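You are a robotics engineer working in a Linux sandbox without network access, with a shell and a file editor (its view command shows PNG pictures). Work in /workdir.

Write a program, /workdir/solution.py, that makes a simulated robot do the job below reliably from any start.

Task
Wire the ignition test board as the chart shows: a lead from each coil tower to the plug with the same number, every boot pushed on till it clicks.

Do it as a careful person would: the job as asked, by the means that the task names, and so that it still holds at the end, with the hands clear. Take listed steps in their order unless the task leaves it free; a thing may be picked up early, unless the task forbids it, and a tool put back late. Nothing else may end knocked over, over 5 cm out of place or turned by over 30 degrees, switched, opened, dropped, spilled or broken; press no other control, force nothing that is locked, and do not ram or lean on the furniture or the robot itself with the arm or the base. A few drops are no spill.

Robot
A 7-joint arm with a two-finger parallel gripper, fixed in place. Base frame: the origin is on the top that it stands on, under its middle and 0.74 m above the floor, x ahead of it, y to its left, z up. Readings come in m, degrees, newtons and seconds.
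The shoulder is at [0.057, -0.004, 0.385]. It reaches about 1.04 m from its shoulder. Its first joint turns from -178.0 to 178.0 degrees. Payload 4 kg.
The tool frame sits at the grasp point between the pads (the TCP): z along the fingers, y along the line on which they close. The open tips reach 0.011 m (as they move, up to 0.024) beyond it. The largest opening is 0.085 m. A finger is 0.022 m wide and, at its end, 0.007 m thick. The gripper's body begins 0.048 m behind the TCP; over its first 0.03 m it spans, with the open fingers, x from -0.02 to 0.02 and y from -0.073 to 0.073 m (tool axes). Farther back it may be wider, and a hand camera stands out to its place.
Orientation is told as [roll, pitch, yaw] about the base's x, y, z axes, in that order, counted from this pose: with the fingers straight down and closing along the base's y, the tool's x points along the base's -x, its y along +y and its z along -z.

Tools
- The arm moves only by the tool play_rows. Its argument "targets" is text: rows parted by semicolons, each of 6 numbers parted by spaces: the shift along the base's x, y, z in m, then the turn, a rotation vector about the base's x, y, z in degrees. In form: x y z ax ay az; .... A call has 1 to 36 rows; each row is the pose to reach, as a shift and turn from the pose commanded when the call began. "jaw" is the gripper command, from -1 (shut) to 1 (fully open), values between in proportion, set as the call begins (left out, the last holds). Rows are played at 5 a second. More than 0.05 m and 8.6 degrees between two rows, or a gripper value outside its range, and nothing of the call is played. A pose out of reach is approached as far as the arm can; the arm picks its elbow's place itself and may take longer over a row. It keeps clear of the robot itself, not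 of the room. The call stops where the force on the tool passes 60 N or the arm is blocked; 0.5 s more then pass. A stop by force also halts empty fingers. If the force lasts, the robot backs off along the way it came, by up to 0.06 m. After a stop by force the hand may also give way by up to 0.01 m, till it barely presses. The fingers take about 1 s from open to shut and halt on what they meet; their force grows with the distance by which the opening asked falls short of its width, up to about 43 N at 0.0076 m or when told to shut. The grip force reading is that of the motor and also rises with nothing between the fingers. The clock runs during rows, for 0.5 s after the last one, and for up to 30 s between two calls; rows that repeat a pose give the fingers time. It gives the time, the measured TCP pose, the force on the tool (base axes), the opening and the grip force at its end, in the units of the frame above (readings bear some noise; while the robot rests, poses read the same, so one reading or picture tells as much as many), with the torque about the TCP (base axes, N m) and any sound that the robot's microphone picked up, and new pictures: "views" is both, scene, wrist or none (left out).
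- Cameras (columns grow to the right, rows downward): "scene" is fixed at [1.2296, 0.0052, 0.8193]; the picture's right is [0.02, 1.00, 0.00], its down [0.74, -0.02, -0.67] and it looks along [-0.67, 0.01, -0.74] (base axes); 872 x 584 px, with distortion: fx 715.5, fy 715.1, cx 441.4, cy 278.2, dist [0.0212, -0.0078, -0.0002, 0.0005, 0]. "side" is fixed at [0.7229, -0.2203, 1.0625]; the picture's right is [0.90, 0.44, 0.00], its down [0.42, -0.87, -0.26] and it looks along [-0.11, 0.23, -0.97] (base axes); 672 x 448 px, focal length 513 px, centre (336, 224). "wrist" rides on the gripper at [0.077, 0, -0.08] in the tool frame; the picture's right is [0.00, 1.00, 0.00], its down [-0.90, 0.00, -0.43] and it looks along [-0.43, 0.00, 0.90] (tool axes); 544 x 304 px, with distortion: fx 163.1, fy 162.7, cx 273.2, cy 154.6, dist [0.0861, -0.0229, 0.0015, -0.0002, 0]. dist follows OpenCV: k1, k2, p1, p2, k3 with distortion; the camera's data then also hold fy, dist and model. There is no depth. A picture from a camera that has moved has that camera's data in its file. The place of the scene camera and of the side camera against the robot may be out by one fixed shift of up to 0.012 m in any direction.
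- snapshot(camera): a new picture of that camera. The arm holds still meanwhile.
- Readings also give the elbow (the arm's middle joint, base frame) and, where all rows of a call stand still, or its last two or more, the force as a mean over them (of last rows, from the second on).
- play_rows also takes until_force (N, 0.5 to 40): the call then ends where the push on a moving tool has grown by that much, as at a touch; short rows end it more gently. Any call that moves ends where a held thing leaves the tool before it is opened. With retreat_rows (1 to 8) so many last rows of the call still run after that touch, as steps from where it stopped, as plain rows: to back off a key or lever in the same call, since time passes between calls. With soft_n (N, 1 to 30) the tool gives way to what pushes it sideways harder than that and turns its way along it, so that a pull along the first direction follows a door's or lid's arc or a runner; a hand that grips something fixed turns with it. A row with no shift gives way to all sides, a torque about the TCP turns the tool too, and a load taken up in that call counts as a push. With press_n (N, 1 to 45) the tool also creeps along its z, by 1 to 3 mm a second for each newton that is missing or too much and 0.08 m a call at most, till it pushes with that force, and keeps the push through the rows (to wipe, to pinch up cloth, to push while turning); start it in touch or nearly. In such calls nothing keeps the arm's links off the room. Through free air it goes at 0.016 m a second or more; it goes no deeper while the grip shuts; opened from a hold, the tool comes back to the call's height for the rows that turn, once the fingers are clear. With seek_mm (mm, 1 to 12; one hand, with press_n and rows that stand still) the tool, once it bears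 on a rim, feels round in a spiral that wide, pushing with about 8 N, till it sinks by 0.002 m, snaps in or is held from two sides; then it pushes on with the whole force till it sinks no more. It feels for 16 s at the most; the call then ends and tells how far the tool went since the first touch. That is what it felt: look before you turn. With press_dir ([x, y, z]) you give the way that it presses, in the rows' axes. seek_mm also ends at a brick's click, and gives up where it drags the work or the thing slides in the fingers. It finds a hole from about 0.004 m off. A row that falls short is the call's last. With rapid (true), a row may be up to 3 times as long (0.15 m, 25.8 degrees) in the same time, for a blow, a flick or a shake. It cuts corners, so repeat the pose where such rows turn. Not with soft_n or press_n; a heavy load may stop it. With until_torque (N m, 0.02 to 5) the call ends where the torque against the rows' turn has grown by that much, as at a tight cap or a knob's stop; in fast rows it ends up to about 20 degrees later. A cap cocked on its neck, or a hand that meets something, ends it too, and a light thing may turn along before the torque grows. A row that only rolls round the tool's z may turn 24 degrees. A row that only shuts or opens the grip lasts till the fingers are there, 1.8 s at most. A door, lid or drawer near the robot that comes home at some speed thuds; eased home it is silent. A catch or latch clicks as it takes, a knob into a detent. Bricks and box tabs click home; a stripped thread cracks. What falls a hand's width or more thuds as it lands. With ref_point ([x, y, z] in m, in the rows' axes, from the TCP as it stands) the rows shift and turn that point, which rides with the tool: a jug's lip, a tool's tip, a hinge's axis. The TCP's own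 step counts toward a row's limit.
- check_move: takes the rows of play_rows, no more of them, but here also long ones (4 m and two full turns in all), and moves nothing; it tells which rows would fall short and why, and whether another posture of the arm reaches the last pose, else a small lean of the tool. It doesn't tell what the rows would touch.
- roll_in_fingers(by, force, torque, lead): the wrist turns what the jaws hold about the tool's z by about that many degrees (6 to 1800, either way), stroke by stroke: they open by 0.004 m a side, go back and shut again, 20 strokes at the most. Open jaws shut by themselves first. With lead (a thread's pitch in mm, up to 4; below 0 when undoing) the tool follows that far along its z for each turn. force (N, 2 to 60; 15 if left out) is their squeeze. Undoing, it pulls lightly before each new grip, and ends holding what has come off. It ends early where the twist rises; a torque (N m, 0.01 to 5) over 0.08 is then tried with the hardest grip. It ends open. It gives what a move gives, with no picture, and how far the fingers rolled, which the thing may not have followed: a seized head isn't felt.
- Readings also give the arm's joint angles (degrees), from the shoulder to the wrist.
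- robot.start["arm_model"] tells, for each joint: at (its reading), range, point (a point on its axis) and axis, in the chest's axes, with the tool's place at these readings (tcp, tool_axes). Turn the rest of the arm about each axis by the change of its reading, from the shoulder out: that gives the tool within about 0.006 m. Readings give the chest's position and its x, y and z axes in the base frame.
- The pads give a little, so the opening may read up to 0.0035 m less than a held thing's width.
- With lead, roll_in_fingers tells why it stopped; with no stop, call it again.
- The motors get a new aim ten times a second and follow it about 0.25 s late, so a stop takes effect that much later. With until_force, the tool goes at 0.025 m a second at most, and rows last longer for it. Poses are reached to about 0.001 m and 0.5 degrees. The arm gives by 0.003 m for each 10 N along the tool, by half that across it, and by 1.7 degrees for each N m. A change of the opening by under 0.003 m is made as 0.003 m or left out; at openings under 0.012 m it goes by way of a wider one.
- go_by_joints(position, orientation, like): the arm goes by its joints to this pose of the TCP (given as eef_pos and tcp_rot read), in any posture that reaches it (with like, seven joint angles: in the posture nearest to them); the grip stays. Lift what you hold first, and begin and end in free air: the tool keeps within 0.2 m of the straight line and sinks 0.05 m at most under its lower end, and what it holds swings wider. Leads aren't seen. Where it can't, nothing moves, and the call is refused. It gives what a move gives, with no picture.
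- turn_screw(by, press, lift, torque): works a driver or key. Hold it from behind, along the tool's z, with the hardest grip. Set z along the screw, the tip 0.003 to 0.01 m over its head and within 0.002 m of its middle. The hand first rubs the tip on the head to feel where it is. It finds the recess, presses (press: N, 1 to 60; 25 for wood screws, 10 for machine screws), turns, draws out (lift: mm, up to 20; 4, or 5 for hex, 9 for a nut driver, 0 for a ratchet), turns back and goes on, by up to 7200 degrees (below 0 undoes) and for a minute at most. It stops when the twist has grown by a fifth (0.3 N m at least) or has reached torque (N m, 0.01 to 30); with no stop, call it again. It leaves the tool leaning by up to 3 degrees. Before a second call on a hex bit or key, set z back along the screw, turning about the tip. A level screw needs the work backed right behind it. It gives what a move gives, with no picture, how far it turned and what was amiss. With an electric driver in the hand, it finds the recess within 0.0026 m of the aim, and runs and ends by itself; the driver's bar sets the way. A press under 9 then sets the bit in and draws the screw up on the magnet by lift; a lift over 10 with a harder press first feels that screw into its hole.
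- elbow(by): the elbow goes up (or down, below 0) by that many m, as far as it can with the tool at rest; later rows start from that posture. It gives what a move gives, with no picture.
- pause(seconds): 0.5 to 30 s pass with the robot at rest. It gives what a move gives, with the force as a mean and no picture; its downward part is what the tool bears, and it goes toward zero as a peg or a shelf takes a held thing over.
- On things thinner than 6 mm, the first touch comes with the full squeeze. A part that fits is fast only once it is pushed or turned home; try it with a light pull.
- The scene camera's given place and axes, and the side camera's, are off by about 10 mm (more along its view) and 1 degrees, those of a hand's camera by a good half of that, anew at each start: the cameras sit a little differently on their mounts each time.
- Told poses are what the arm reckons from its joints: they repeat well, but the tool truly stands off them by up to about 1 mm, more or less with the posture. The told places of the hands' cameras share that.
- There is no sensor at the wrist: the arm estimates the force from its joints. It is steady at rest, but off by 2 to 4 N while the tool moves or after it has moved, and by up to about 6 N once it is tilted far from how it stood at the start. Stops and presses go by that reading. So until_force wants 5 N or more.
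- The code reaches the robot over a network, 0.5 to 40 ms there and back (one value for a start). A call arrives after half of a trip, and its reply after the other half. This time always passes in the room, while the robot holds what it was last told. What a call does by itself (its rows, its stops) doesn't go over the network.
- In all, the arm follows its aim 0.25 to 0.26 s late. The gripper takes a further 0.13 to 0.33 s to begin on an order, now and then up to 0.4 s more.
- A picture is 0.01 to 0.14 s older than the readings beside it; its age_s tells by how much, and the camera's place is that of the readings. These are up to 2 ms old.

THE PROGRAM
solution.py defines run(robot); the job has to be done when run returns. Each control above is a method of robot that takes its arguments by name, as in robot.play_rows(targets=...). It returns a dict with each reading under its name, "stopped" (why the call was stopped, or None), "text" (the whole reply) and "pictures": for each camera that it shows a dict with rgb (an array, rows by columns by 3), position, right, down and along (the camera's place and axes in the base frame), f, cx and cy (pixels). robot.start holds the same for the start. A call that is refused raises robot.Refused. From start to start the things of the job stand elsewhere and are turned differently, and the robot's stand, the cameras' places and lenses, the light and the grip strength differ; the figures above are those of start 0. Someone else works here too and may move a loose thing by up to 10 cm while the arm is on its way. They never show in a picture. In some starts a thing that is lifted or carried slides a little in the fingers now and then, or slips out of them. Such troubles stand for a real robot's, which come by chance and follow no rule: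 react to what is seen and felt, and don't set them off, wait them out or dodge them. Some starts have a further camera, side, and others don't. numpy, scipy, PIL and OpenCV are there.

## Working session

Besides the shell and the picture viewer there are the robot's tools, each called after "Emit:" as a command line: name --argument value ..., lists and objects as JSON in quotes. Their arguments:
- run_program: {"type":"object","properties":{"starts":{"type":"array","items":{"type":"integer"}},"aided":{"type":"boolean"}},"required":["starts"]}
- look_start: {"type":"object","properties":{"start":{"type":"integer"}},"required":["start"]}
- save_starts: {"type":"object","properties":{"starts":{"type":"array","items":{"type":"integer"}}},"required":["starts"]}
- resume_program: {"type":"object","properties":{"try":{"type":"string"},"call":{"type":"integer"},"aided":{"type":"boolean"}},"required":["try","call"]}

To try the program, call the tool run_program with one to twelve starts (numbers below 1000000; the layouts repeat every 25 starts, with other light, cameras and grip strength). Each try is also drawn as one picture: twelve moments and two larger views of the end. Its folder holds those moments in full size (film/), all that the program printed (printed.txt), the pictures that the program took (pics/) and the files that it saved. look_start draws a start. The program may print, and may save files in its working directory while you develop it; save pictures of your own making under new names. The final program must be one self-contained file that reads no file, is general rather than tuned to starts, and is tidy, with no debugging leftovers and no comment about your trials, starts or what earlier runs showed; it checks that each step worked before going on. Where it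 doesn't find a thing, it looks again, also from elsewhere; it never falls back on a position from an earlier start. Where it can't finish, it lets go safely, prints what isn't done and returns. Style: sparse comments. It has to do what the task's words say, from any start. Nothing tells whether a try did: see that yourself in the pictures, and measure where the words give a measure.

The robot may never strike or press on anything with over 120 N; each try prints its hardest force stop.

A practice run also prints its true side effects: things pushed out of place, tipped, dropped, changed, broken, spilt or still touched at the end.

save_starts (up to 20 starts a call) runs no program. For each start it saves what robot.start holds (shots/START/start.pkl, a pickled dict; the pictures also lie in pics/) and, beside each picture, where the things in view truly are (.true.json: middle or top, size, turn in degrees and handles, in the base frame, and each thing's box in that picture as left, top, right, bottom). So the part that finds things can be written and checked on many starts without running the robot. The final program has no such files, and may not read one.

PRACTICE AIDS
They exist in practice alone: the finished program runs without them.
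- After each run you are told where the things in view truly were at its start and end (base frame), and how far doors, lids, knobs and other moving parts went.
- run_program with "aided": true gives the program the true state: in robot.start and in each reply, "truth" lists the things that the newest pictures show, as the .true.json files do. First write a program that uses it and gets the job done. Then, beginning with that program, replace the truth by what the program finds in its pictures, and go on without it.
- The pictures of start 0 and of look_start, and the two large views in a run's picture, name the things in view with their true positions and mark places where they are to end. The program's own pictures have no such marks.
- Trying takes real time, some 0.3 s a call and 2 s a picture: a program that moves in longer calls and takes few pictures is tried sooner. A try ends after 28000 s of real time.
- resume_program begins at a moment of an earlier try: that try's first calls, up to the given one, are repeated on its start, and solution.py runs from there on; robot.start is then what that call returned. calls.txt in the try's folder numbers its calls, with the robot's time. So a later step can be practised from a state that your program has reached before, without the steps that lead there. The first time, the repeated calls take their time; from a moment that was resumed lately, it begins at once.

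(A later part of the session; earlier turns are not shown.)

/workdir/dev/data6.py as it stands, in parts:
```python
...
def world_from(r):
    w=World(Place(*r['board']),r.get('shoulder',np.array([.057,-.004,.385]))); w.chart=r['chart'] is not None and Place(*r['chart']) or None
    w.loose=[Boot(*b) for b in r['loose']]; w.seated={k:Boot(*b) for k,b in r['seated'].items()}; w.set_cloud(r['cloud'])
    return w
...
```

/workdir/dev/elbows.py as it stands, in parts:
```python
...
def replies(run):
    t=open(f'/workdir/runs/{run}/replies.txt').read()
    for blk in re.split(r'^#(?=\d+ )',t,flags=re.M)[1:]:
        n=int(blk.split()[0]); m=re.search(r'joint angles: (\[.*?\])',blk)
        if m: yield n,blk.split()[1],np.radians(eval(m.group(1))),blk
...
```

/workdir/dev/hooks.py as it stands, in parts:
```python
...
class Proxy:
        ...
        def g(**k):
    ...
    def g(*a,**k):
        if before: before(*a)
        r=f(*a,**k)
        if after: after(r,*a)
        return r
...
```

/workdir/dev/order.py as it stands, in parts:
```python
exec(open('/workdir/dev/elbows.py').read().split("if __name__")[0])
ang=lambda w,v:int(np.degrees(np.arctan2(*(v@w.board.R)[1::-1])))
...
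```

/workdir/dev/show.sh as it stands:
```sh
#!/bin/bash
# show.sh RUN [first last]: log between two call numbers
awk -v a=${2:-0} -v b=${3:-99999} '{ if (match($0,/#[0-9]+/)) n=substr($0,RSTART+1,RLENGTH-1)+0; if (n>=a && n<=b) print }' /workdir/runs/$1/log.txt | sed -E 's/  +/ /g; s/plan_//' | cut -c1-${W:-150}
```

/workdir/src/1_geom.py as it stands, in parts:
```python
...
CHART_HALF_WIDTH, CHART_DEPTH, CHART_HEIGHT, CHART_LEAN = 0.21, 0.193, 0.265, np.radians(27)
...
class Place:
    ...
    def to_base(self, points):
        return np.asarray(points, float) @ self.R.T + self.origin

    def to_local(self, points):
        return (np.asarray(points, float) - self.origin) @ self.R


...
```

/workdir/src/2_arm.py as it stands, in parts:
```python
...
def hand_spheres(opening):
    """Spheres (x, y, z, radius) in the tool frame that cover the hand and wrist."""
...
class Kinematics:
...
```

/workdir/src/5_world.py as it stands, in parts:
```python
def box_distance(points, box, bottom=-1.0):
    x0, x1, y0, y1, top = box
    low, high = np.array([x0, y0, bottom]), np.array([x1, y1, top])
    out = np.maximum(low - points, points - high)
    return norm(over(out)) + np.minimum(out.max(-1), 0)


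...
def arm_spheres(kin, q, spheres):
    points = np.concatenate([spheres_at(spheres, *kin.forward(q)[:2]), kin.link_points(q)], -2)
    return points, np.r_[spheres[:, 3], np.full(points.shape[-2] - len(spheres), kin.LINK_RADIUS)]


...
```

Emit:
run_program --starts '[26,52,56,57,33,35,37,66,27,32,69,25]'

```text
start 26: the program ran to its end; ended at 1261 s after 575 calls; force stops 0; side effects: none; picture: runs/031_start26/film.png
truly, at the start (base frame, m): ignition lead middle [0.808, -0.329, 0.005]; long plug boot middle [0.742, -0.464, 0.009], turned 143.0 degrees; short coil boot middle [0.707, -0.421, 0.011], turned 144.0 degrees; ignition lead middle [0.781, -0.294, 0.01]; long plug boot middle [0.635, -0.341, 0.01], turned 99.0 degrees; short coil boot middle [0.644, -0.265, 0.011], turned 89.0 degrees; ignition lead middle [0.336, 0.088, 0.007]; long plug boot middle [0.235, -0.027, 0.009], turned 129.0 degrees; short coil boot middle [0.22, 0.024, 0.012], turned 133.0 degrees; ignition lead middle [0.284, 0.143, 0.007]; long plug boot middle [0.156, 0.06, 0.009], turned 112.0 degrees; short coil boot middle [0.15, 0.121, 0.011], turned 112.0 degrees; wiring chart middle [0.268, -0.316, 0.133], turned 137.0 degrees
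truly, at the end (base frame, m): ignition lead middle [0.448, -0.113, 0.22]; long plug boot middle [0.479, -0.037, 0.084], turned -57.0 degrees; short coil boot middle [0.421, -0.187, 0.084], turned -16.0 degrees; ignition lead middle [0.45, -0.059, 0.205]; long plug boot middle [0.43, 0.012, 0.084], turned 30.0 degrees; short coil boot middle [0.418, -0.105, 0.084], turned -24.0 degrees; ignition lead middle [0.468, -0.132, 0.203]; long plug boot middle [0.577, -0.137, 0.084], turned 24.0 degrees; short coil boot middle [0.378, -0.145, 0.084], turned -98.0 degrees; ignition lead middle [0.462, -0.115, 0.215]; long plug boot middle [0.528, -0.087, 0.084], turned -60.0 degrees; short coil boot middle [0.461, -0.147, 0.084], turned -22.0 degrees
All four leads are on and have clicked.

start 52: the program ran to its end; ended at 1465 s after 714 calls; force stops 0; side effects: none; picture: runs/031_start52/film.png
truly, at the start (base frame, m): ignition lead middle [0.884, -0.269, 0.005]; long plug boot middle [0.795, -0.39, 0.009], turned 132.0 degrees; short coil boot middle [0.765, -0.337, 0.011], turned 132.0 degrees; ignition lead middle [0.746, -0.153, 0.005]; long plug boot middle [0.707, -0.296, 0.009], turned 157.0 degrees; short coil boot middle [0.657, -0.26, 0.011], turned 157.0 degrees; ignition lead middle [0.421, 0.092, 0.005]; long plug boot middle [0.327, -0.026, 0.009], turned 130.0 degrees; short coil boot middle [0.299, 0.028, 0.011], turned 130.0 degrees; ignition lead middle [0.23, 0.069, 0.005]; long plug boot middle [0.21, -0.08, 0.009], turned 161.0 degrees; short coil boot middle [0.158, -0.048, 0.011], turned 161.0 degrees; wiring chart middle [0.379, -0.448, 0.133], turned 141.0 degrees
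truly, at the end (base frame, m): ignition lead middle [0.482, -0.145, 0.217]; long plug boot middle [0.514, -0.073, 0.084], turned -19.0 degrees; short coil boot middle [0.456, -0.223, 0.084], turned 18.0 degrees; ignition lead middle [0.426, -0.086, 0.216]; long plug boot middle [0.465, -0.024, 0.084], turned -17.0 degrees; short coil boot middle [0.454, -0.14, 0.084], turned -26.0 degrees; ignition lead middle [0.488, -0.13, 0.182]; long plug boot middle [0.613, -0.172, 0.084], turned -79.0 degrees; short coil boot middle [0.414, -0.18, 0.084], turned -96.0 degrees; ignition lead middle [0.516, -0.129, 0.183]; long plug boot middle [0.564, -0.123, 0.084], turned 125.0 degrees; short coil boot middle [0.496, -0.183, 0.084], turned 1.0 degrees; wiring chart middle [0.379, -0.448, 0.133], turned 141.0 degrees
All four leads are on and have clicked.

start 56: the program ran to its end; ended at 1264 s after 577 calls; force stops 0; side effects: none; picture: runs/031_start56/film.png
truly, at the start (base frame, m): ignition lead middle [0.699, -0.418, 0.005]; long plug boot middle [0.614, -0.543, 0.009], turned 134.0 degrees; short coil boot middle [0.582, -0.491, 0.011], turned 134.0 degrees; ignition lead middle [0.8, -0.265, 0.005]; long plug boot middle [0.707, -0.384, 0.01], turned 130.0 degrees; short coil boot middle [0.679, -0.33, 0.011], turned 131.0 degrees; ignition lead middle [0.466, 0.092, 0.005]; long plug boot middle [0.391, -0.039, 0.009], turned 139.0 degrees; short coil boot middle [0.355, 0.01, 0.011], turned 139.0 degrees; ignition lead middle [0.282, 0.118, 0.005]; long plug boot middle [0.195, -0.005, 0.009], turned 133.0 degrees; short coil boot middle [0.164, 0.047, 0.011], turned 133.0 degrees; wiring chart middle [0.329, -0.314, 0.133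], turned 132.0 degrees
truly, at the end (base frame, m): ignition lead middle [0.511, -0.189, 0.219]; long plug boot middle [0.549, -0.108, 0.084], turned -46.0 degrees; short coil boot middle [0.491, -0.258, 0.084], turned -5.0 degrees; ignition lead middle [0.471, -0.135, 0.216]; long plug boot middle [0.5, -0.059, 0.084], turned 31.0 degrees; short coil boot middle [0.489, -0.175, 0.084], turned -37.0 degrees; ignition lead middle [0.542, -0.209, 0.208]; long plug boot middle [0.648, -0.207, 0.084], turned -38.0 degrees; short coil boot middle [0.449, -0.216, 0.084], turned -63.0 degrees; ignition lead middle [0.535, -0.188, 0.212]; long plug boot middle [0.599, -0.158, 0.084], turned 10.0 degrees; short coil boot middle [0.532, -0.218, 0.084], turned -33.0 degrees; wiring chart middle [0.329, -0.314, 0.133], turned 132.0 degrees
All four leads are on and have clicked.

start 57: the program ran to its end; ended at 1801 s after 906 calls; force stops 0; side effects: none; picture: runs/031_start57/film.png
truly, at the start (base frame, m): ignition lead middle [0.742, -0.45, 0.005]; long plug boot middle [0.679, -0.588, 0.009], turned 144.0 degrees; short coil boot middle [0.639, -0.541, 0.011], turned 144.0 degrees; ignition lead middle [0.7, -0.319, 0.005]; long plug boot middle [0.612, -0.442, 0.009], turned 133.0 degrees; short coil boot middle [0.581, -0.388, 0.011], turned 133.0 degrees; ignition lead middle [0.393, 0.03, 0.005]; long plug boot middle [0.323, -0.107, 0.009], turned 142.0 degrees; short coil boot middle [0.288, -0.055, 0.011], turned 142.0 degrees; ignition lead middle [0.39, 0.174, 0.005]; long plug boot middle [0.275, 0.081, 0.009], turned 116.0 degrees; short coil boot middle [0.262, 0.124, 0.011], turned 123.0 degrees; wiring chart middle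 [0.258, -0.342, 0.133], turned 128.0 degrees
truly, at the end (base frame, m): ignition lead middle [0.525, -0.192, 0.215]; long plug boot middle [0.549, -0.108, 0.084], turned -9.0 degrees; short coil boot middle [0.491, -0.258, 0.084], turned 51.0 degrees; ignition lead middle [0.481, -0.135, 0.216]; long plug boot middle [0.5, -0.059, 0.084], turned 41.0 degrees; short coil boot middle [0.489, -0.176, 0.084], turned -10.0 degrees; ignition lead middle [0.541, -0.206, 0.2]; long plug boot middle [0.648, -0.207, 0.084], turned 5.0 degrees; short coil boot middle [0.449, -0.216, 0.084], turned -66.0 degrees; ignition lead middle [0.544, -0.19, 0.219]; long plug boot middle [0.599, -0.158, 0.084], turned -40.0 degrees; short coil boot middle [0.532, -0.218, 0.084], turned -37.0 degrees
All four leads are on and have clicked.

start 33: the program ran to its end; ended at 1381 s after 686 calls; force stops 0; side effects: none; picture: runs/031_start33/film.png
truly, at the start (base frame, m): ignition lead middle [0.739, -0.354, 0.005]; long plug boot middle [0.661, -0.483, 0.009], turned 137.0 degrees; short coil boot middle [0.626, -0.432, 0.011], turned 137.0 degrees; ignition lead middle [0.679, -0.229, 0.005]; long plug boot middle [0.618, -0.367, 0.009], turned 145.0 degrees; short coil boot middle [0.577, -0.322, 0.011], turned 145.0 degrees; ignition lead middle [0.321, 0.107, 0.005]; long plug boot middle [0.219, -0.004, 0.009], turned 126.0 degrees; short coil boot middle [0.195, 0.052, 0.011], turned 126.0 degrees; ignition lead middle [0.272, 0.216, 0.005]; long plug boot middle [0.175, 0.1, 0.009], turned 128.0 degrees; short coil boot middle [0.148, 0.156, 0.011], turned 129.0 degrees; wiring chart middle [0.315, -0.356, 0.133], turned 151.0 degrees
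truly, at the end (base frame, m): ignition lead middle [0.463, -0.118, 0.217]; long plug boot middle [0.479, -0.038, 0.084], turned -57.0 degrees; short coil boot middle [0.421, -0.188, 0.084], turned -3.0 degrees; ignition lead middle [0.408, -0.061, 0.218]; long plug boot middle [0.429, 0.012, 0.084], turned 8.0 degrees; short coil boot middle [0.419, -0.105, 0.084], turned -9.0 degrees; ignition lead middle [0.469, -0.14, 0.209]; long plug boot middle [0.577, -0.137, 0.084], turned -23.0 degrees; short coil boot middle [0.378, -0.145, 0.084], turned -85.0 degrees; ignition lead middle [0.468, -0.117, 0.218]; long plug boot middle [0.528, -0.087, 0.084], turned -57.0 degrees; short coil boot middle [0.461, -0.147, 0.084], turned -40.0 degrees; wiring chart middle [0.315, -0.356, 0.133], turned 151.0 degrees
All four leads are on and have clicked.

start 35: the program ran to its end; ended at 1626 s after 738 calls; force stops 0; side effects: none; picture: runs/031_start35/film.png
truly, at the start (base frame, m): ignition lead middle [0.719, -0.448, 0.005]; long plug boot middle [0.692, -0.595, 0.009], turned 161.0 degrees; short coil boot middle [0.64, -0.563, 0.011], turned 161.0 degrees; ignition lead middle [0.757, -0.239, 0.005]; long plug boot middle [0.693, -0.371, 0.009], turned 150.0 degrees; short coil boot middle [0.648, -0.329, 0.011], turned 150.0 degrees; ignition lead middle [0.455, 0.086, 0.005]; long plug boot middle [0.344, -0.016, 0.009], turned 121.0 degrees; short coil boot middle [0.325, 0.042, 0.011], turned 121.0 degrees; ignition lead middle [0.394, 0.252, 0.004]; long plug boot middle [0.303, 0.131, 0.009], turned 132.0 degrees; short coil boot middle [0.273, 0.185, 0.011], turned 132.0 degrees; wiring chart middle [0.404, -0.423, 0.133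], turned 137.0 degrees
truly, at the end (base frame, m): ignition lead middle [0.499, -0.194, 0.212]; long plug boot middle [0.55, -0.109, 0.084], turned 13.0 degrees; short coil boot middle [0.491, -0.258, 0.084], turned 15.0 degrees; ignition lead middle [0.464, -0.12, 0.215]; long plug boot middle [0.5, -0.059, 0.084], turned 4.0 degrees; short coil boot middle [0.489, -0.175, 0.084], turned -24.0 degrees; ignition lead middle [0.544, -0.192, 0.218]; long plug boot middle [0.599, -0.158, 0.084], turned -29.0 degrees; short coil boot middle [0.532, -0.218, 0.084], turned -35.0 degrees; ignition lead middle [0.546, -0.217, 0.213]; long plug boot middle [0.648, -0.207, 0.084], turned -90.0 degrees; short coil boot middle [0.449, -0.216, 0.084], turned -60.0 degrees; wiring chart middle [0.404, -0.423, 0.133], turned 137.0 degrees
All four leads are on and have clicked.

start 37: the program ran to its end; ended at 1300 s after 598 calls; force stops 0; side effects: none; picture: runs/031_start37/film.png
truly, at the start (base frame, m): ignition lead middle [0.779, -0.401, 0.01]; long plug boot middle [0.78, -0.537, 0.013], turned 13.0 degrees; short coil boot middle [0.752, -0.534, 0.011], turned -19.0 degrees; ignition lead middle [0.749, -0.375, 0.009]; long plug boot middle [0.616, -0.443, 0.01], turned 105.0 degrees; short coil boot middle [0.611, -0.385, 0.012], turned 107.0 degrees; ignition lead middle [0.392, 0.047, 0.005]; long plug boot middle [0.339, -0.095, 0.009], turned 148.0 degrees; short coil boot middle [0.295, -0.052, 0.011], turned 148.0 degrees; ignition lead middle [0.297, 0.189, 0.005]; long plug boot middle [0.239, 0.05, 0.009], turned 146.0 degrees; short coil boot middle [0.197, 0.095, 0.011], turned 146.0 degrees
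truly, at the end (base frame, m): ignition lead middle [0.48, -0.126, 0.222]; long plug boot middle [0.5, -0.059, 0.084], turned -67.0 degrees; short coil boot middle [0.489, -0.175, 0.084], turned -35.0 degrees; ignition lead middle [0.527, -0.197, 0.217]; long plug boot middle [0.55, -0.108, 0.084], turned -22.0 degrees; short coil boot middle [0.491, -0.258, 0.084], turned -6.0 degrees; ignition lead middle [0.539, -0.207, 0.201]; long plug boot middle [0.648, -0.207, 0.084], turned 12.0 degrees; short coil boot middle [0.449, -0.216, 0.084], turned -65.0 degrees; ignition lead middle [0.537, -0.19, 0.215]; long plug boot middle [0.599, -0.158, 0.084], turned -6.0 degrees; short coil boot middle [0.532, -0.218, 0.084], turned -37.0 degrees; wiring chart middle [0.236, -0.298, 0.133], turned 125.0 degrees
All four leads are on and have clicked.

start 66: the program ran to its end; ended at 1399 s after 669 calls; force stops 0; side effects: none; picture: runs/031_start66/film.png
truly, at the start (base frame, m): ignition lead middle [0.822, -0.431, 0.005]; long plug boot middle [0.752, -0.565, 0.009], turned 141.0 degrees; short coil boot middle [0.714, -0.517, 0.011], turned 141.0 degrees; ignition lead middle [0.701, -0.303, 0.005]; long plug boot middle [0.644, -0.431, 0.009], turned 159.0 degrees; short coil boot middle [0.592, -0.397, 0.011], turned 159.0 degrees; ignition lead middle [0.512, 0.086, 0.005]; long plug boot middle [0.389, -0.003, 0.009], turned 114.0 degrees; short coil boot middle [0.377, 0.058, 0.011], turned 114.0 degrees; ignition lead middle [0.227, 0.12, 0.005]; long plug boot middle [0.221, -0.031, 0.009], turned 166.0 degrees; short coil boot middle [0.166, -0.003, 0.011], turned 166.0 degrees; wiring chart middle [0.36, -0.459, 0.133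], turned 145.0 degrees
truly, at the end (base frame, m): ignition lead middle [0.538, -0.192, 0.213]; long plug boot middle [0.549, -0.108, 0.084], turned -18.0 degrees; short coil boot middle [0.492, -0.258, 0.084], turned 17.0 degrees; ignition lead middle [0.455, -0.101, 0.212]; long plug boot middle [0.5, -0.059, 0.084], turned -53.0 degrees; short coil boot middle [0.489, -0.175, 0.084], turned -28.0 degrees; ignition lead middle [0.528, -0.189, 0.2]; long plug boot middle [0.648, -0.207, 0.084], turned -30.0 degrees; short coil boot middle [0.449, -0.216, 0.084], turned -74.0 degrees; ignition lead middle [0.546, -0.171, 0.211]; long plug boot middle [0.599, -0.158, 0.084], turned -139.0 degrees; short coil boot middle [0.532, -0.218, 0.084], turned 19.0 degrees; wiring chart middle [0.36, -0.459, 0.133], turned 145.0 degrees
All four leads are on and have clicked.

start 27: the program ran to its end; ended at 1544 s after 720 calls; force stops 0; side effects: none; picture: runs/031_start27/film.png
truly, at the start (base frame, m): ignition lead middle [0.884, -0.269, 0.005]; long plug boot middle [0.795, -0.39, 0.009], turned 132.0 degrees; short coil boot middle [0.765, -0.337, 0.011], turned 132.0 degrees; ignition lead middle [0.746, -0.153, 0.005]; long plug boot middle [0.707, -0.296, 0.009], turned 157.0 degrees; short coil boot middle [0.657, -0.26, 0.011], turned 157.0 degrees; ignition lead middle [0.421, 0.092, 0.005]; long plug boot middle [0.327, -0.026, 0.009], turned 130.0 degrees; short coil boot middle [0.299, 0.028, 0.011], turned 130.0 degrees; ignition lead middle [0.23, 0.069, 0.005]; long plug boot middle [0.21, -0.08, 0.009], turned 161.0 degrees; short coil boot middle [0.158, -0.048, 0.011], turned 161.0 degrees
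truly, at the end (base frame, m): ignition lead middle [0.452, -0.021, 0.126]; long plug boot middle [0.465, -0.023, 0.084], turned 114.0 degrees; short coil boot middle [0.454, -0.14, 0.084], turned -24.0 degrees; ignition lead middle [0.473, -0.148, 0.217]; long plug boot middle [0.514, -0.073, 0.084], turned -42.0 degrees; short coil boot middle [0.456, -0.223, 0.084], turned -4.0 degrees; ignition lead middle [0.499, -0.164, 0.21]; long plug boot middle [0.613, -0.172, 0.084], turned -47.0 degrees; short coil boot middle [0.414, -0.18, 0.084], turned -96.0 degrees; ignition lead middle [0.541, -0.159, 0.217]; long plug boot middle [0.564, -0.123, 0.084], turned 6.0 degrees; short coil boot middle [0.496, -0.182, 0.084], turned -2.0 degrees; wiring chart middle [0.379, -0.448, 0.133], turned 141.0 degrees
All four leads are on and have clicked.

start 32: the program ran to its end; ended at 1726 s after 834 calls; force stops 0; side effects: none; picture: runs/031_start32/film.png
truly, at the start (base frame, m): ignition lead middle [0.742, -0.45, 0.005]; long plug boot middle [0.679, -0.588, 0.009], turned 144.0 degrees; short coil boot middle [0.639, -0.541, 0.011], turned 144.0 degrees; ignition lead middle [0.7, -0.319, 0.005]; long plug boot middle [0.612, -0.442, 0.009], turned 133.0 degrees; short coil boot middle [0.581, -0.388, 0.011], turned 133.0 degrees; ignition lead middle [0.393, 0.03, 0.005]; long plug boot middle [0.323, -0.107, 0.009], turned 142.0 degrees; short coil boot middle [0.288, -0.055, 0.011], turned 142.0 degrees; ignition lead middle [0.39, 0.174, 0.005]; long plug boot middle [0.275, 0.081, 0.009], turned 116.0 degrees; short coil boot middle [0.262, 0.124, 0.011], turned 123.0 degrees; wiring chart middle [0.258, -0.342, 0.133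], turned 128.0 degrees
truly, at the end (base frame, m): ignition lead middle [0.483, -0.16, 0.172]; long plug boot middle [0.55, -0.109, 0.084], turned 150.0 degrees; short coil boot middle [0.491, -0.258, 0.084], turned 3.0 degrees; ignition lead middle [0.573, -0.134, 0.142]; long plug boot middle [0.5, -0.059, 0.084], turned 46.0 degrees; short coil boot middle [0.489, -0.175, 0.084], turned -5.0 degrees; ignition lead middle [0.543, -0.2, 0.2]; long plug boot middle [0.648, -0.207, 0.084], turned 6.0 degrees; short coil boot middle [0.449, -0.216, 0.084], turned -86.0 degrees; ignition lead middle [0.544, -0.183, 0.22]; long plug boot middle [0.599, -0.158, 0.084], turned -65.0 degrees; short coil boot middle [0.532, -0.218, 0.084], turned -39.0 degrees; wiring chart middle [0.258, -0.342, 0.133], turned 128.0 degrees
All four leads are on and have clicked.

start 69: the program ran to its end; ended at 1269 s after 595 calls; force stops 0; side effects: none; picture: runs/031_start69/film.png
truly, at the start (base frame, m): ignition lead middle [0.384, -0.329, 0.004]; long plug boot middle [0.28, -0.219, 0.009], turned 32.0 degrees; short coil boot middle [0.338, -0.199, 0.011], turned 32.0 degrees; ignition lead middle [0.395, -0.07, 0.005]; long plug boot middle [0.259, -0.02, 0.009], turned 67.0 degrees; short coil boot middle [0.295, 0.03, 0.011], turned 67.0 degrees; ignition lead middle [0.714, 0.212, 0.005]; long plug boot middle [0.602, 0.32, 0.009], turned 13.0 degrees; short coil boot middle [0.664, 0.32, 0.011], turned 12.0 degrees; ignition lead middle [0.873, 0.322, 0.005]; long plug boot middle [0.734, 0.379, 0.009], turned 56.0 degrees; short coil boot middle [0.778, 0.421, 0.011], turned 56.0 degrees; wiring chart middle [0.305, 0.254, 0.133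], turned 43.0 degrees
truly, at the end (base frame, m): ignition lead middle [0.511, 0.105, 0.203]; long plug boot middle [0.599, 0.087, 0.084], turned -21.0 degrees; short coil boot middle [0.449, 0.145, 0.084], turned 1.0 degrees; ignition lead middle [0.595, 0.117, 0.215]; long plug boot middle [0.648, 0.137, 0.084], turned 89.0 degrees; short coil boot middle [0.532, 0.147, 0.084], turned 25.0 degrees; ignition lead middle [0.525, 0.088, 0.208]; long plug boot middle [0.55, 0.038, 0.084], turned -41.0 degrees; short coil boot middle [0.489, 0.105, 0.084], turned 7.0 degrees; ignition lead middle [0.493, 0.094, 0.214]; long plug boot middle [0.5, -0.011, 0.084], turned -19.0 degrees; short coil boot middle [0.491, 0.187, 0.084], turned -10.0 degrees; wiring chart middle [0.3, 0.264, 0.133], turned 46.0 degrees
All four leads are on and have clicked.

start 25: the program ran to its end; ended at 1310 s after 612 calls; force stops 0; side effects: none; picture: runs/031_start25/film.png
truly, at the start (base frame, m): ignition lead middle [0.303, -0.158, 0.005]; long plug boot middle [0.155, -0.14, 0.009], turned 74.0 degrees; short coil boot middle [0.185, -0.086, 0.011], turned 74.0 degrees; ignition lead middle [0.5, -0.133, 0.005]; long plug boot middle [0.352, -0.119, 0.009], turned 77.0 degrees; short coil boot middle [0.379, -0.063, 0.011], turned 77.0 degrees; ignition lead middle [0.738, 0.195, 0.005]; long plug boot middle [0.612, 0.28, 0.009], turned 41.0 degrees; short coil boot middle [0.666, 0.31, 0.011], turned 42.0 degrees; ignition lead middle [0.869, 0.303, 0.005]; long plug boot middle [0.73, 0.363, 0.009], turned 55.0 degrees; short coil boot middle [0.776, 0.405, 0.011], turned 55.0 degrees; wiring chart middle [0.401, 0.355, 0.133], turned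 33.0 degrees
truly, at the end (base frame, m): ignition lead middle [0.583, 0.133, 0.211]; long plug boot middle [0.648, 0.137, 0.084], turned -26.0 degrees; short coil boot middle [0.532, 0.147, 0.084], turned -5.0 degrees; ignition lead middle [0.521, 0.108, 0.205]; long plug boot middle [0.599, 0.087, 0.084], turned -55.0 degrees; short coil boot middle [0.449, 0.145, 0.084], turned -10.0 degrees; ignition lead middle [0.5, 0.081, 0.217]; long plug boot middle [0.549, 0.038, 0.084], turned 18.0 degrees; short coil boot middle [0.489, 0.105, 0.084], turned 42.0 degrees; ignition lead middle [0.503, 0.088, 0.213]; long plug boot middle [0.5, -0.012, 0.084], turned -20.0 degrees; short coil boot middle [0.491, 0.187, 0.084], turned -9.0 degrees; wiring chart middle [0.401, 0.355, 0.133], turned 33.0 degrees
All four leads are on and have clicked.
```

```bash
cd /workdir; cp -r src bak/src_031; for r in runs/031_*; do echo "== $r"; grep -E "FREE|FAILED|!|shift|drag|off|inf|fitting.*\] ([6-9]|[1-9][0-9])\.[0-9] " $r/log.txt | sed -E 's/  +/ /g; s/plan_//; s/F changed by as much as was asked; the c?o?//; s/it sank and bears again, or is held from//' | cut -c1-100; done
```

```text
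== runs/031_start25
 fetch b[-28 -9 1] inf
 drag b[-28 -9 1] inf
== runs/031_start26
 fitting g[37 0 1] 8.5 at [37 -1 3] (5.5) h-80 dip25 s35 spot[17 11 0] fl0.0
== runs/031_start27
 fitting g[31 11 1] inf
 fitting b[9 8 3] 7.4 at [8 8 6] (0.5) h-93 dip45 mid[2 4 37]
 fitting b[6 9 4] 6.3 at [7 8 5] (4.1) h-69 dip52 mid[10 -1 27]
== runs/031_start32
 ! #378 play row 8: the held thing left the tool; the command [11 -13 15] [-1 -2 2] 0.0
 run FAILED #380 t809 [19 9 11]->[11 -13 15] w0.0
 fitting g[12 5 3] 6.7 at [13 3 4] (5.8) h122 dip52 s17 spot[22 10 0] fl0.0
 push FAILED #568 t1183
 fitting b[3 8 4] 13.0 at [2 9 5] (0.7) h-81 dip45 mid[13 -2 37]
 shift g[-3 3 8] 3.3 at [6 9 22] mid[4 15 31] to[15 8 17] way-43
 take FAILED #720 t1512 w0.0229
 fitting b[3 8 4] 11.1 at [2 9 6] (2.8) h-57 dip45 mid[10 5 37]
 ! #784 play seek row 3:  [3 -13 11] [2 1 5] 0.018
 ! #786 play uf25 row 10:  snap [4 -13 10] [ 3 -2 4] 0.018
 looks off grey[3 -3 8] 0.27 #802 t1674
== runs/031_start33
 fitting g[41 -2 1] 6.1 at [40 -3 3] (4.9) h-69 dip35 s24 spot[18 12 0] fl0.0
 ! #538 play thud [45 -16 4] [1 0 0] 0.0061
== runs/031_start35
 fitting g[19 4 1] 9.0 at [19 2 3] (7.7) h135 dip52 s42 spot[22 10 0] fl0.0
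 fitting b[14 17 4] inf
 shift g[-3 3 8] 7.4 at [10 13 23] mid[13 9 29] to[17 5 18] way-51
 ! #636 play seek row 3:  [3 -14 9] [ 0 -1 1] 0.0181
 push FAILED #637 t1429
== runs/031_start37
== runs/031_start52
== runs/031_start56
 fitting g[25 -17 1] 15.8 at [27 -17 3] (7.2) h146 dip52 s30 spot[27 5 0] fl0.0
== runs/031_start57
 ! #527 play [21 -18 3] [-12 -16 2] 0.0062
 run FAILED #530 t1087 [21 -16 10]->[21 -19 4] w0.0059
 fetch b[30 -9 1] inf
 drag b[30 -9 1] 1.2 at [41 -13 5] mid[39 -13 12] to[36 -13 6] way-179
 ! #724 play seek row 3:  [-4 4 10] [2 3 0] 0.0215
 ! #726 play uf25 snap [-5 4 9] [-1 7 18] 0.0215
 ! #729 play uf7 11: joint 6 at its end (1 is at the shoulder) [-7 7 12] [0 1 0] 0.0331
 GET FREE #729 t1429 True [-7 7 12]
 looks off grey[-3 -3 8] 0.25 #753 t1501
 looks off grey[-3 3 8] 0.46 #775 t1535
 fitting b[14 9 1] inf
 shift g[-3 3 8] 2.7 at [6 15 12] mid[11 10 27] to[14 7 18] way-40
 take FAILED #812 t1603 w0.0226
 GET FREE #882 t1751 True [6 -20 10]
== runs/031_start66
 fitting g[38 7 1] inf
== runs/031_start69
 ! #174 play seek row 3:  [-2 4 10] [2 1 1] 0.0224
 ! #176 play uf25 row 7:  snap [-2 4 9] [1 0 2] 0.0224
```

```bash
cd /workdir && W=135 dev/show.sh 031_start69 | grep -v "^ L"; cat dev/elbows.py | tail -22 | cut -c1-220; W=135 dev/show.sh 031_start57 490 910
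```

```text
numbers (3, 1, 2, 4) 2.13
numbers (1, 2, 3, 4) 1.80
chart [-5 12 0] 0.57
START 4 #42 t62 sb0 mv0
 fitting g[-22 6 1] 1.1 at [-22 5 2] (0.7) h56 dip52 s161 spot[-22 4 0] fl0.0
FINISH black 4 #98 t203 sb0 mv0
 fitting b[-18 2 3] 0.5 at [-19 1 4] (0.3) h-135 dip25 mid[-12 -1 17]
START 3 #143 t290 sb0 mv0
 fitting g[-35 -13 1] 1.6 at [-35 -14 2] (1.2) h44 dip52 s149 spot[-27 1 0] fl0.0
 ! #174 play seek row 3: it sank and bears again, or is held from [-2 4 10] [2 1 1] 0.0224
 ! #176 play uf25 row 7: F changed by as much as was asked; the co snap [-2 4 9] [1 0 2] 0.0224
FINISH black 3 #217 t453 sb0 mv0
 fitting b[-26 -1 3] 0.6 at [-25 -2 4] (0.4) h-135 dip25 mid[-11 -7 17]
START 2 #259 t535 sb0 mv0
 fetch g[25 0 1] 3.9 at [19 -21 3] mid[5 2 45] to[-21 -19 4] way-85
START 2 #325 t662 sb0 mv1
 fitting g[-23 2 1] 3.5 at [-23 2 3] (2.9) h-111 dip25 s132 spot[-25 7 0] fl0.0
FINISH black 2 #379 t799 sb0 mv0
 fitting b[-11 -6 3] 3.9 at [-10 -7 5] (3.4) h-123 dip35 mid[-14 -17 17]
START 1 #428 t902 sb0 mv0
 fetch g[40 -1 1] 5.3 at [38 -25 2] mid[6 -2 54] to[-18 -16 4] way-46
START 1 #497 t1034 sb0 mv1
 fitting g[-34 2 1] 1.7 at [-34 1 3] (1.2) h32 dip45 s137 spot[-21 5 0] fl0.0
FINISH black 1 #549 t1178 sb0 mv0
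 fitting b[-7 9 4] 2.7 at [-8 8 6] (1.9) h-171 dip45 mid[-15 -9 17]
END #595 t1269 real 1158 cpu 129 joints 63 b1 b2 b3 b4 g1 g2 g3 g4
exec(open('/workdir/dev/data6.py').read())
import re
def replies(run):
    t=open(f'/workdir/runs/{run}/replies.txt').read()
    for blk in re.split(r'^#(?=\d+ )',t,flags=re.M)[1:]:
        n=int(blk.split()[0]); m=re.search(r'joint angles: (\[.*?\])',blk)
        if m: yield n,blk.split()[1],np.radians(eval(m.group(1))),blk
if __name__=='__main__':
  for run in sys.argv[1:]:
    L=pickle.load(open(f'/workdir/runs/{run}/look01.pkl','rb')); w=world_from(L['after']); kin=Kinematics(pickle.load(open(f'/workdir/runs/{run}/start.pkl','rb')))
    R=list(replies(run)); q=np.array([r[2] for r in R]); P=kin.link_points(q); y=w.board.to_local(P)[...,1].max(1)
    g=w.gaps(P,0.05).min(1)
    big=[(R[i][0],round(y[i],2)) for i in np.argsort(-y)[:5]]
    print(run,'shoulder',w.board.to_local(kin.shoulder)[:2].round(2),'y>.27:',(y>.27).sum(),big,'mingap',[(R[i][0],round(g[i],3)) for i in np.argsort(g)[:2]],[ (r[0],re.search(r'the \w+ leant.*',r[3]).group(0)) for r in 
 L19 #500 t1018 n6: b[13 7 2]11P g[10 4 3]8P
START 3 #500 t1018 sb0 mv1
 L20 #513 t1039 n5: b[13 8 2]10P g[10 4 3]8P
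 fetch g[10 4 3] 3.4 at [21 -16 3] mid[22 -3 34] to[21 -19 4] way-92
 ! #527 play [21 -18 3] [-12 -16 2] 0.0062
 run FAILED #530 t1087 [21 -16 10]->[21 -19 4] w0.0059
 put_back #530 t1087 w0.0059 at [21 -16 10]
 L21 #550 t1124 n6: b[28 -10 1]9 g[31 -9 1]7
 L22 #565 t1149 n6: b[28 -10 2]8 g[31 -9 1]7
START 3 #565 t1149 sb1 mv1
 L23 #574 t1163 n4: 
 L24 #592 t1188 n6: b[30 -9 1]11 g[32 -7 1]8
START 3 #592 t1188 sb2 mv1
 L25 #608 t1207 n5: g[32 -7 1]8 b[30 -9 1]11
 fetch b[30 -9 1] inf
 drag b[30 -9 1] 1.2 at [41 -13 5] mid[39 -13 12] to[36 -13 6] way-179
 L26 #638 t1259 n6: b[27 -7 1]10P g[30 -7 1]8P
START 3 #638 t1259 sb2 mv2
 L27 #651 t1276 n5: b[27 -7 1]10P g[30 -7 1]7P
 fetch g[30 -7 1] 3.2 at [48 -12 6] mid[33 -11 36] to[48 -13 4] way-3
 L28 #690 t1357 n6: b[28 -6 2]10P g[28 -13 1]8P
START 3 #690 t1357 sb2 mv3
 L29 #698 t1369 n4: b[28 -6 2]10P g[28 -13 1]8P
 fitting g[28 -13 1] 2.9 at [29 -14 3] (2.4) h135 dip45 s19 spot[22 10 0] fl0.0
 ! #724 play seek row 3: it sank and bears again, or is held from [-4 4 10] [2 3 0] 0.0215
 ! #726 play uf25 snap [-5 4 9] [-1 7 18] 0.0215
 ! #729 play uf7 11: joint 6 at its end (1 is at the shoulder) [-7 7 12] [0 1 0] 0.0331
 GET FREE #729 t1429 True [-7 7 12]
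 freed #736 t1450 [11 8 26]
 looks off grey[-3 -3 8] 0.25 #753 t1501
 L30 #763 t1515 n6: b[14 9 1]10
 looks off grey[-3 3 8] 0.46 #775 t1535
 L31 #785 t1551 n6: b[14 9 1]9S
FINISH black 3 #785 t1551 sb0 mv0
 L32 #802 t1580 n4: b[14 9 1]11S
 fitting b[14 9 1] inf
 shift g[-3 3 8] 2.7 at [6 15 12] mid[11 10 27] to[14 7 18] way-40
 take FAILED #812 t1603 w0.0226
 L33 #832 t1648 n6: b[14 10 1]9
 L34 #846 t1672 n6: b[14 10 1]11
FINISH black 3 #846 t1672 sb1 mv0
 L35 #860 t1697 n6: b[14 10 1]10S
 fitting b[14 10 1] 4.2 at [13 10 3] (3.7) h-68 dip15 mid[15 4 32]
 way cost 4.5 [-8 11 13]->[12 9 9] #861 t1704
 GET FREE #882 t1751 True [6 -20 10]
 freed #887 t1770 [12 -8 31]
 L36 #906 t1801 n6: 
END #906 t1801 real 1600 cpu 203 joints 104 b1 b2 b3 b4 g1 g2 g3 g4
```

```bash
cd /workdir && cat > dev/chartgap.py <<'E'
exec(open('/workdir/dev/elbows.py').read().split("if __name__")[0])
run=sys.argv[1]; L=pickle.load(open(f'/workdir/runs/{run}/look01.pkl','rb')); w=world_from(L['after']); kin=Kinematics(pickle.load(open(f'/workdir/runs/{run}/start.pkl','rb')))
print('est',w.chart.to_base([0,CHART_DEPTH/2,0]).round(3),np.degrees(w.chart.yaw).round(1))
out=[]
for n,name,q,blk in replies(run):
    o=float(re.search(r'grip_width: ([\d.]+)',blk)[1]); pts,rad=arm_spheres(kin,q,hand_spheres(o)); p=w.chart.to_local(pts)
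    face=p[...,2]*np.sin(CHART_LEAN)-p[...,1]*np.cos(CHART_LEAN); g=np.maximum(face,box_distance(p,(-CHART_HALF_WIDTH,CHART_HALF_WIDTH,0,CHART_DEPTH,CHART_HEIGHT)))-rad
    i=g.argmin(); out.append((g[i],n,name[:4],p[i].round(2),rad[i],re.search(r'contact_force: (.*)',blk)[1]))
for o in sorted(out,key=lambda o:o[0])[:int(sys.argv[2]) if len(sys.argv)>2 else 8]: print('%.3f'%o[0],*o[1:])
E
python3 dev/chartgap.py 031_start69; sed -n '/^def find_chart/,/^DIGITS/p' src/3_board.py
```

```text
est [0.295 0.264 0.   ] 43.9
-0.016 179 play [0.16 0.08 0.18] 0.027 [0.0, 0.3, 0.5]
-0.002 176 play [0.13 0.04 0.14] 0.027 [1.3, 0.2, 1.6]
-0.002 177 play [0.13 0.04 0.14] 0.027 [1.2, 0.6, 1.9]
-0.002 178 play [0.13 0.04 0.14] 0.027 [1.1, 0.5, 1.6]
-0.000 175 play [0.13 0.05 0.15] 0.027 [2.6, -2.1, -2.2]
0.016 174 play [0.12 0.04 0.17] 0.027 [1.5, 1.4, 0.8]
0.018 528 play [0.22 0.02 0.14] 0.027 [1.5, 1.1, 1.4]
0.018 529 play [0.22 0.02 0.14] 0.027 [0.9, 0.9, 1.4]
def find_chart(views, board):
    near = grid(np.arange(-0.24, 0.25, 0.02), np.arange(0.04, 0.33, 0.02), np.radians(np.arange(-40, 41, 8)))
    poses = np.column_stack([board.to_base(near * [1, 1, 0])[:, :2], near[:, 2] + board.yaw])
    return best_place(views, chart_pattern(), poses)


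def brass_spots(view):
    red, green, blue = cv2.split(view.log_colour(0.6))
    yellow = np.minimum(red, green + 0.3) - blue - 2 * np.maximum(red - green - 0.4, 0)
    yellow *= np.exp(0.5 * (green - 5))
    smooth = cv2.GaussianBlur(yellow, (0, 0), 1.3)
    contrast = smooth - cv2.medianBlur(cv2.GaussianBlur(yellow, (0, 0), 5), 5)
    peaks = (contrast == cv2.dilate(contrast, np.ones((11, 11)))) & (contrast > 0.08)
    peaks[:8] = peaks[-8:] = peaks[:, :8] = peaks[:, -8:] = False
    offsets = np.arange(-7, 8)
    spots = []
    for row, column in zip(*np.nonzero(peaks)):
        patch = yellow[row - 7:row + 8, column - 7:column + 8]
        floor = np.median(patch)
        rise = smooth[row, column] - floor
        weight = np.clip(patch - floor - 0.4 * rise, 0, 0.35 * rise)
        total = weight.sum()
        if total > 0 and weight[1:-1, 1:-1].sum() > 0.95 * total:
            spots.append([column + weight.sum(0) @ offsets / total, row + weight.sum(1) @ offsets / total])
    return np.array(spots).reshape(-1, 2)


def calibrate(pictures, board):
    """Solves the hand camera's mounting error and the board's place together, from the brass tips."""
    points, colours = board_pattern()
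    images = [View(p).log_colour(2.0) for p in pictures]
    spread = np.array([0.006, 0.006, 0.012, 0.012, 0.012, 0.012])

    def score(x):
        where = Place(*x[3:]).to_base(points[::2])
        error = np.r_[x[:3], 0, 0, 0]
        return np.mean([likeness(View(p, error), i, where, colours[::2]) for p, i in zip(pictures, images)])

    x, _ = polish(score, np.r_[0, 0, 0, board.pose], (0.006, 0.006, 0.01, 0.01, 0.01, 0.03))
    x = np.r_[x[:3], 0, 0, 0, x[3:]]
    spots = [brass_spots(View(p)) for p in pictures]

    def expected(x):
        where = Place(*x[6:]).to_base(BRASS)
        return np.array([View(p, x[:6]).project(where)[0] for p in pictures])

    for reach in (12, 5, 2):
        uv = expected(x)
        seen = np.full_like(uv, np.inf)
        for i, found in enumerate(spots):
            if len(found):
                seen[i] = found[norm(uv[i][:, None] - found).argmin(1)]
        used = norm(seen - uv) < reach
        if used.sum() < 15 or used[:, 4].sum() < 2:
            return None
        fit = least_squares(lambda x: np.r_[(expected(x) - seen)[used].ravel() / 0.3, x[:6] / spread], x,
                            loss="soft_l1", x_scale=0.01)
        x = fit.x
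    return (x[:6], Place(*x[6:])) if np.median(np.abs(fit.fun)) < 1.5 else None


DIGITS = {1: [[(-4, 6), (0, 9), (0, -9)], [(-5, -9), (5, -9)]],
```

View /workdir/runs/031_start69/film.png

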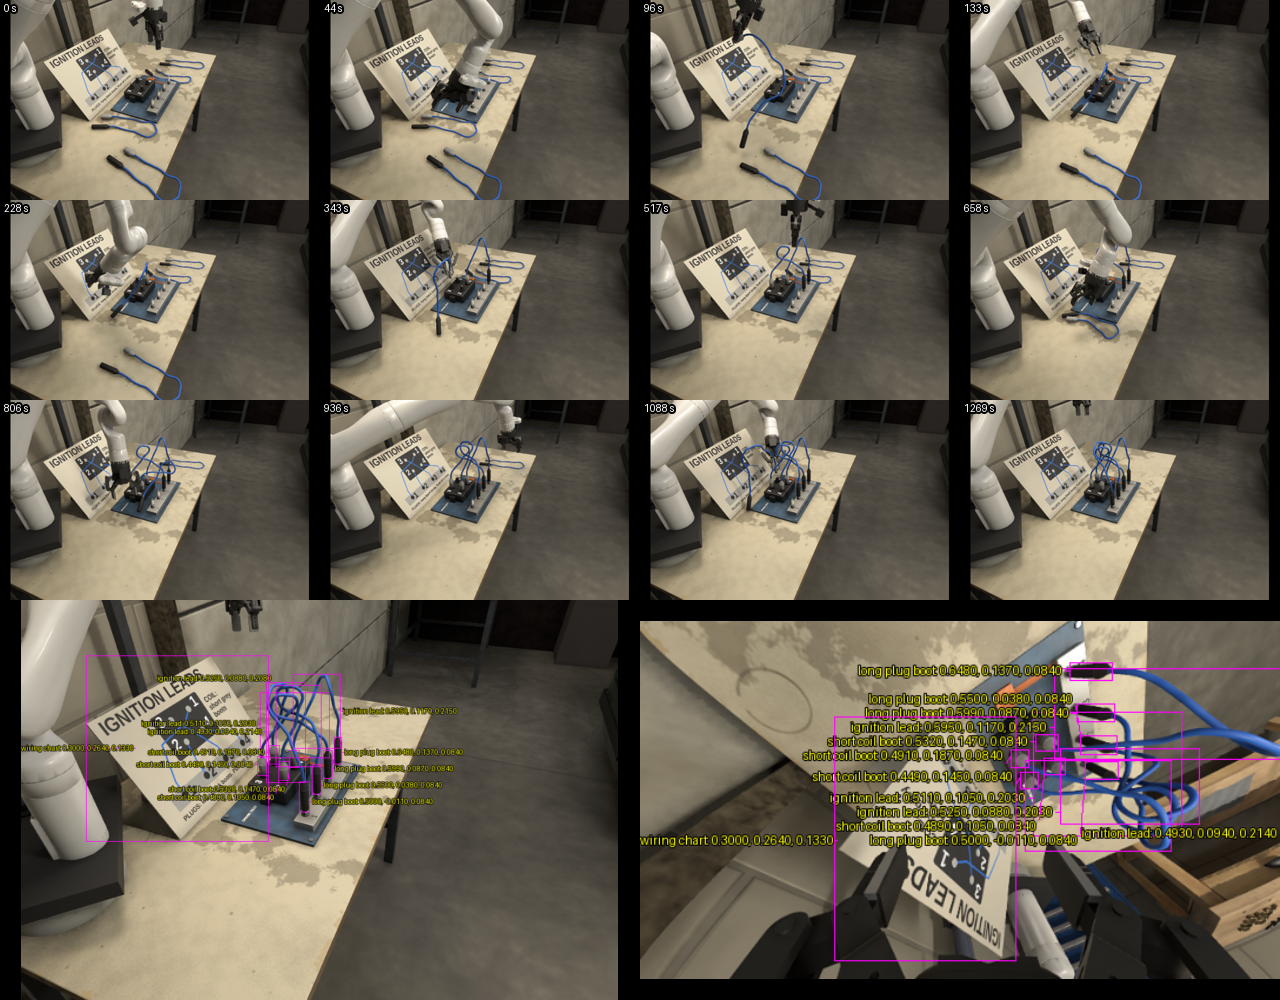

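```bash
cd /workdir && cat > dev/charterr.py <<'E'
exec(open('/workdir/dev/elbows.py').read().split("if __name__")[0])
def true_chart(lay):
    for f in glob.glob(f'/workdir/shots/{lay}/pics/*.true.json'):
        for t in json.load(open(f))['things']:
            if 'chart' in t['name']: return np.array(t['centre']),t['yaw']
if __name__=='__main__':
  for d in sorted(glob.glob('/workdir/runs/03[01]_*')+glob.glob('/workdir/runs/029_*')):
    run=d.split('/')[-1]; T=true_chart(int(run.split('start')[1])%25)
    if not T: continue
    w=world_from(pickle.load(open(d+'/look01.pkl','rb'))['after']); e=(w.chart.to_base([0,CHART_DEPTH/2,0])-T[0])@w.chart.R
    print(run[1:],(e[:2]*1000).round().astype(int),'%.0f'%((np.degrees(w.chart.yaw)-T[1]+90)%180-90),re.findall(r'chart \[.*\] (.*)',open(d+'/log.txt').read())[-1],end=' | ')
E
python3 dev/charterr.py; sed -n '1,/^def find_chart/p' src/3_board.py
```

```text
29_start1011 [3 9] -1 0.68 | 29_start1213 [1 8] 0 0.62 | 29_start201 [ 2 10] 0 0.69 | 29_start303 [ 1 10] -0 0.70 | 29_start404 [-1 10] -1 0.67 | 29_start708 [ 1 11] -0 0.62 | 29_start809 [-2 11] 1 0.64 | 29_start910 [2 9] -1 0.64 | 30_start1011 [2 9] -1 0.68 | 30_start201 [ 2 10] 0 0.69 | 30_start32 [-3 10] -0 0.60 | 30_start39 [-4  9] -0 0.62 | 30_start41 [2 7] 0 0.60 | 30_start42 [0 8] 0 0.62 | 30_start910 [1 9] -1 0.64 | 31_start26 [ 2 10] -0 0.66 | 31_start32 [1 9] 0 0.63 | 31_start33 [ 0 10] -1 0.58 | 31_start35 [ 2 12] -1 0.65 | 31_start57 [ 1 10] -0 0.61 | 31_start66 [1 9] 1 0.63 | def board_pattern():
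    """Points on the board's top faces and the bench around it, with their rough colours."""
    parts = [((-0.2, 0.2, -0.19, 0.09, 0.0), (175, 165, 140)), (PLATE, (55, 80, 105)), (STRAP, (175, 95, 55)),
             (BLOCK, (175, 95, 55)), (RAIL, (160, 160, 160)), (COIL, (45, 45, 45))]
    xy = grid(np.arange(-0.196, 0.2, 0.008), np.arange(-0.188, 0.09, 0.008))
    z, colour = np.zeros(len(xy)), np.zeros((len(xy), 3))
    for (x0, x1, y0, y1, top), rgb in parts:
        inside = (xy[:, 0] > x0) & (xy[:, 0] < x1) & (xy[:, 1] > y0) & (xy[:, 1] < y1)
        z[inside], colour[inside] = top, rgb
    return np.column_stack([xy, z]), np.log(colour + 10)


def chart_pattern():
    """Points on the chart's face, from the middle of its foot, with their rough colours."""
    parts = [((-0.19, 0.135, 0.262, 0.288), 110), ((-0.162, 0.169, 0.045, 0.083), 140),
             ((-0.164, 0.171, 0.019, 0.032), 135), ((0.095, 0.175, 0.16, 0.22), 145),
             ((-0.082, 0.084, 0.133, 0.245), 55)]
    xv = grid(np.arange(-0.2, 0.201, 0.008), np.arange(0.006, 0.295, 0.008))
    shade = np.full(len(xv), 190.0)
    for (x0, x1, v0, v1), grey in parts:
        shade[(xv[:, 0] > x0) & (xv[:, 0] < x1) & (xv[:, 1] > v0) & (xv[:, 1] < v1)] = grey
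    for x in (-0.126, -0.042, 0.042, 0.126):
        shade[norm(xv - [x, 0.066]) < 0.01] = 60
    points = np.column_stack([xv[:, 0], xv[:, 1] * np.sin(CHART_LEAN), xv[:, 1] * np.cos(CHART_LEAN)])
    return points, np.log(np.tile(shade[:, None], 3) + 10)


def likeness(view, image, points, colours):
    """Correlation of the expected with the seen colours, for one set of points or a stack of sets."""
    uv, seen = view.sees(points)
    weight = seen[..., None].astype(np.float32)
    count = np.maximum(weight.sum(-2, keepdims=True), 1)

    def centred(values):
        values = values - 0.6 * values.mean(-1, keepdims=True)
        return (values - (values * weight).sum(-2, keepdims=True) / count) * weight

    a, b = centred(sample(image, uv)), centred(colours)
    match = (a * b).sum((-1, -2)) / np.sqrt((a * a).sum((-1, -2)) * (b * b).sum((-1, -2)) + 1e-9)
    return match * np.sqrt(seen.mean(-1))


def placed(poses, points):
    return points @ transposed(turn(poses[:, 2:] * UP)) + (poses * [1, 1, 0])[:, None]


def polish(score, start, steps):
    steps = np.asarray(steps, float)
    simplex = np.vstack([np.zeros(len(steps)), np.eye(len(steps))])
    best = minimize(lambda x: -score(start + x * steps), simplex[0], method="Nelder-Mead",
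                    options={"initial_simplex": simplex, "xatol": 0.03, "fatol": 1e-4})
    return start + best.x * steps, -best.fun


def best_place(views, pattern, poses):
    """The pose on the bench, out of the given ones and then refined, at which a pattern fits the pictures best."""
    points, colours = pattern
    coarse = [v.log_colour(0.005 * v.focal[0] + 1) for v in views]
    fine = [v.log_colour(1.5) for v in views]

    def score(poses, images, every):
        where = placed(poses, points[::every])
        return np.mean([likeness(v, i, where, colours[::every]) for v, i in zip(views, images)], axis=0)

    scores = np.concatenate([score(part, coarse, 5) for part in np.array_split(poses, len(poses) // 500 + 1)])
    fits = [polish(lambda p: score(p[None], fine, 1)[0], poses[i], (0.01, 0.01, 0.05))
            for i in np.argsort(-scores)[:4]]
    pose, quality = max(fits, key=lambda fit: fit[1])
    return Place(*pose), quality


def find_board(view):
    """The board's rough place in one picture, searched about the copper-coloured patches."""
    red, green, blue = cv2.split(view.log_colour(1.5))
    copper = cv2.GaussianBlur(red - green + 0.3 * (green - blue), (0, 0), 0.004 * view.focal[0])
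    rows, columns = np.nonzero(copper == cv2.dilate(copper, np.ones((15, 15))))
    spots = view.on_level(np.column_stack([columns, rows]), BLOCK[4])
    order = [i for i in np.argsort(-copper[rows, columns]) if norm(spots[i]) < 1.0][:12]
    if not order:
        return None
    yaws = np.radians(np.arange(0, 360, 4))
    middles = (spots[order][:, None] - apply(turn(yaws[:, None] * UP), BRASS[4])).reshape(-1, 3)
    board, quality = best_place([view], board_pattern(), np.column_stack([middles[:, :2], np.tile(yaws, len(order))]))
    return board if quality > 0.3 else None


def find_chart(views, board):
```

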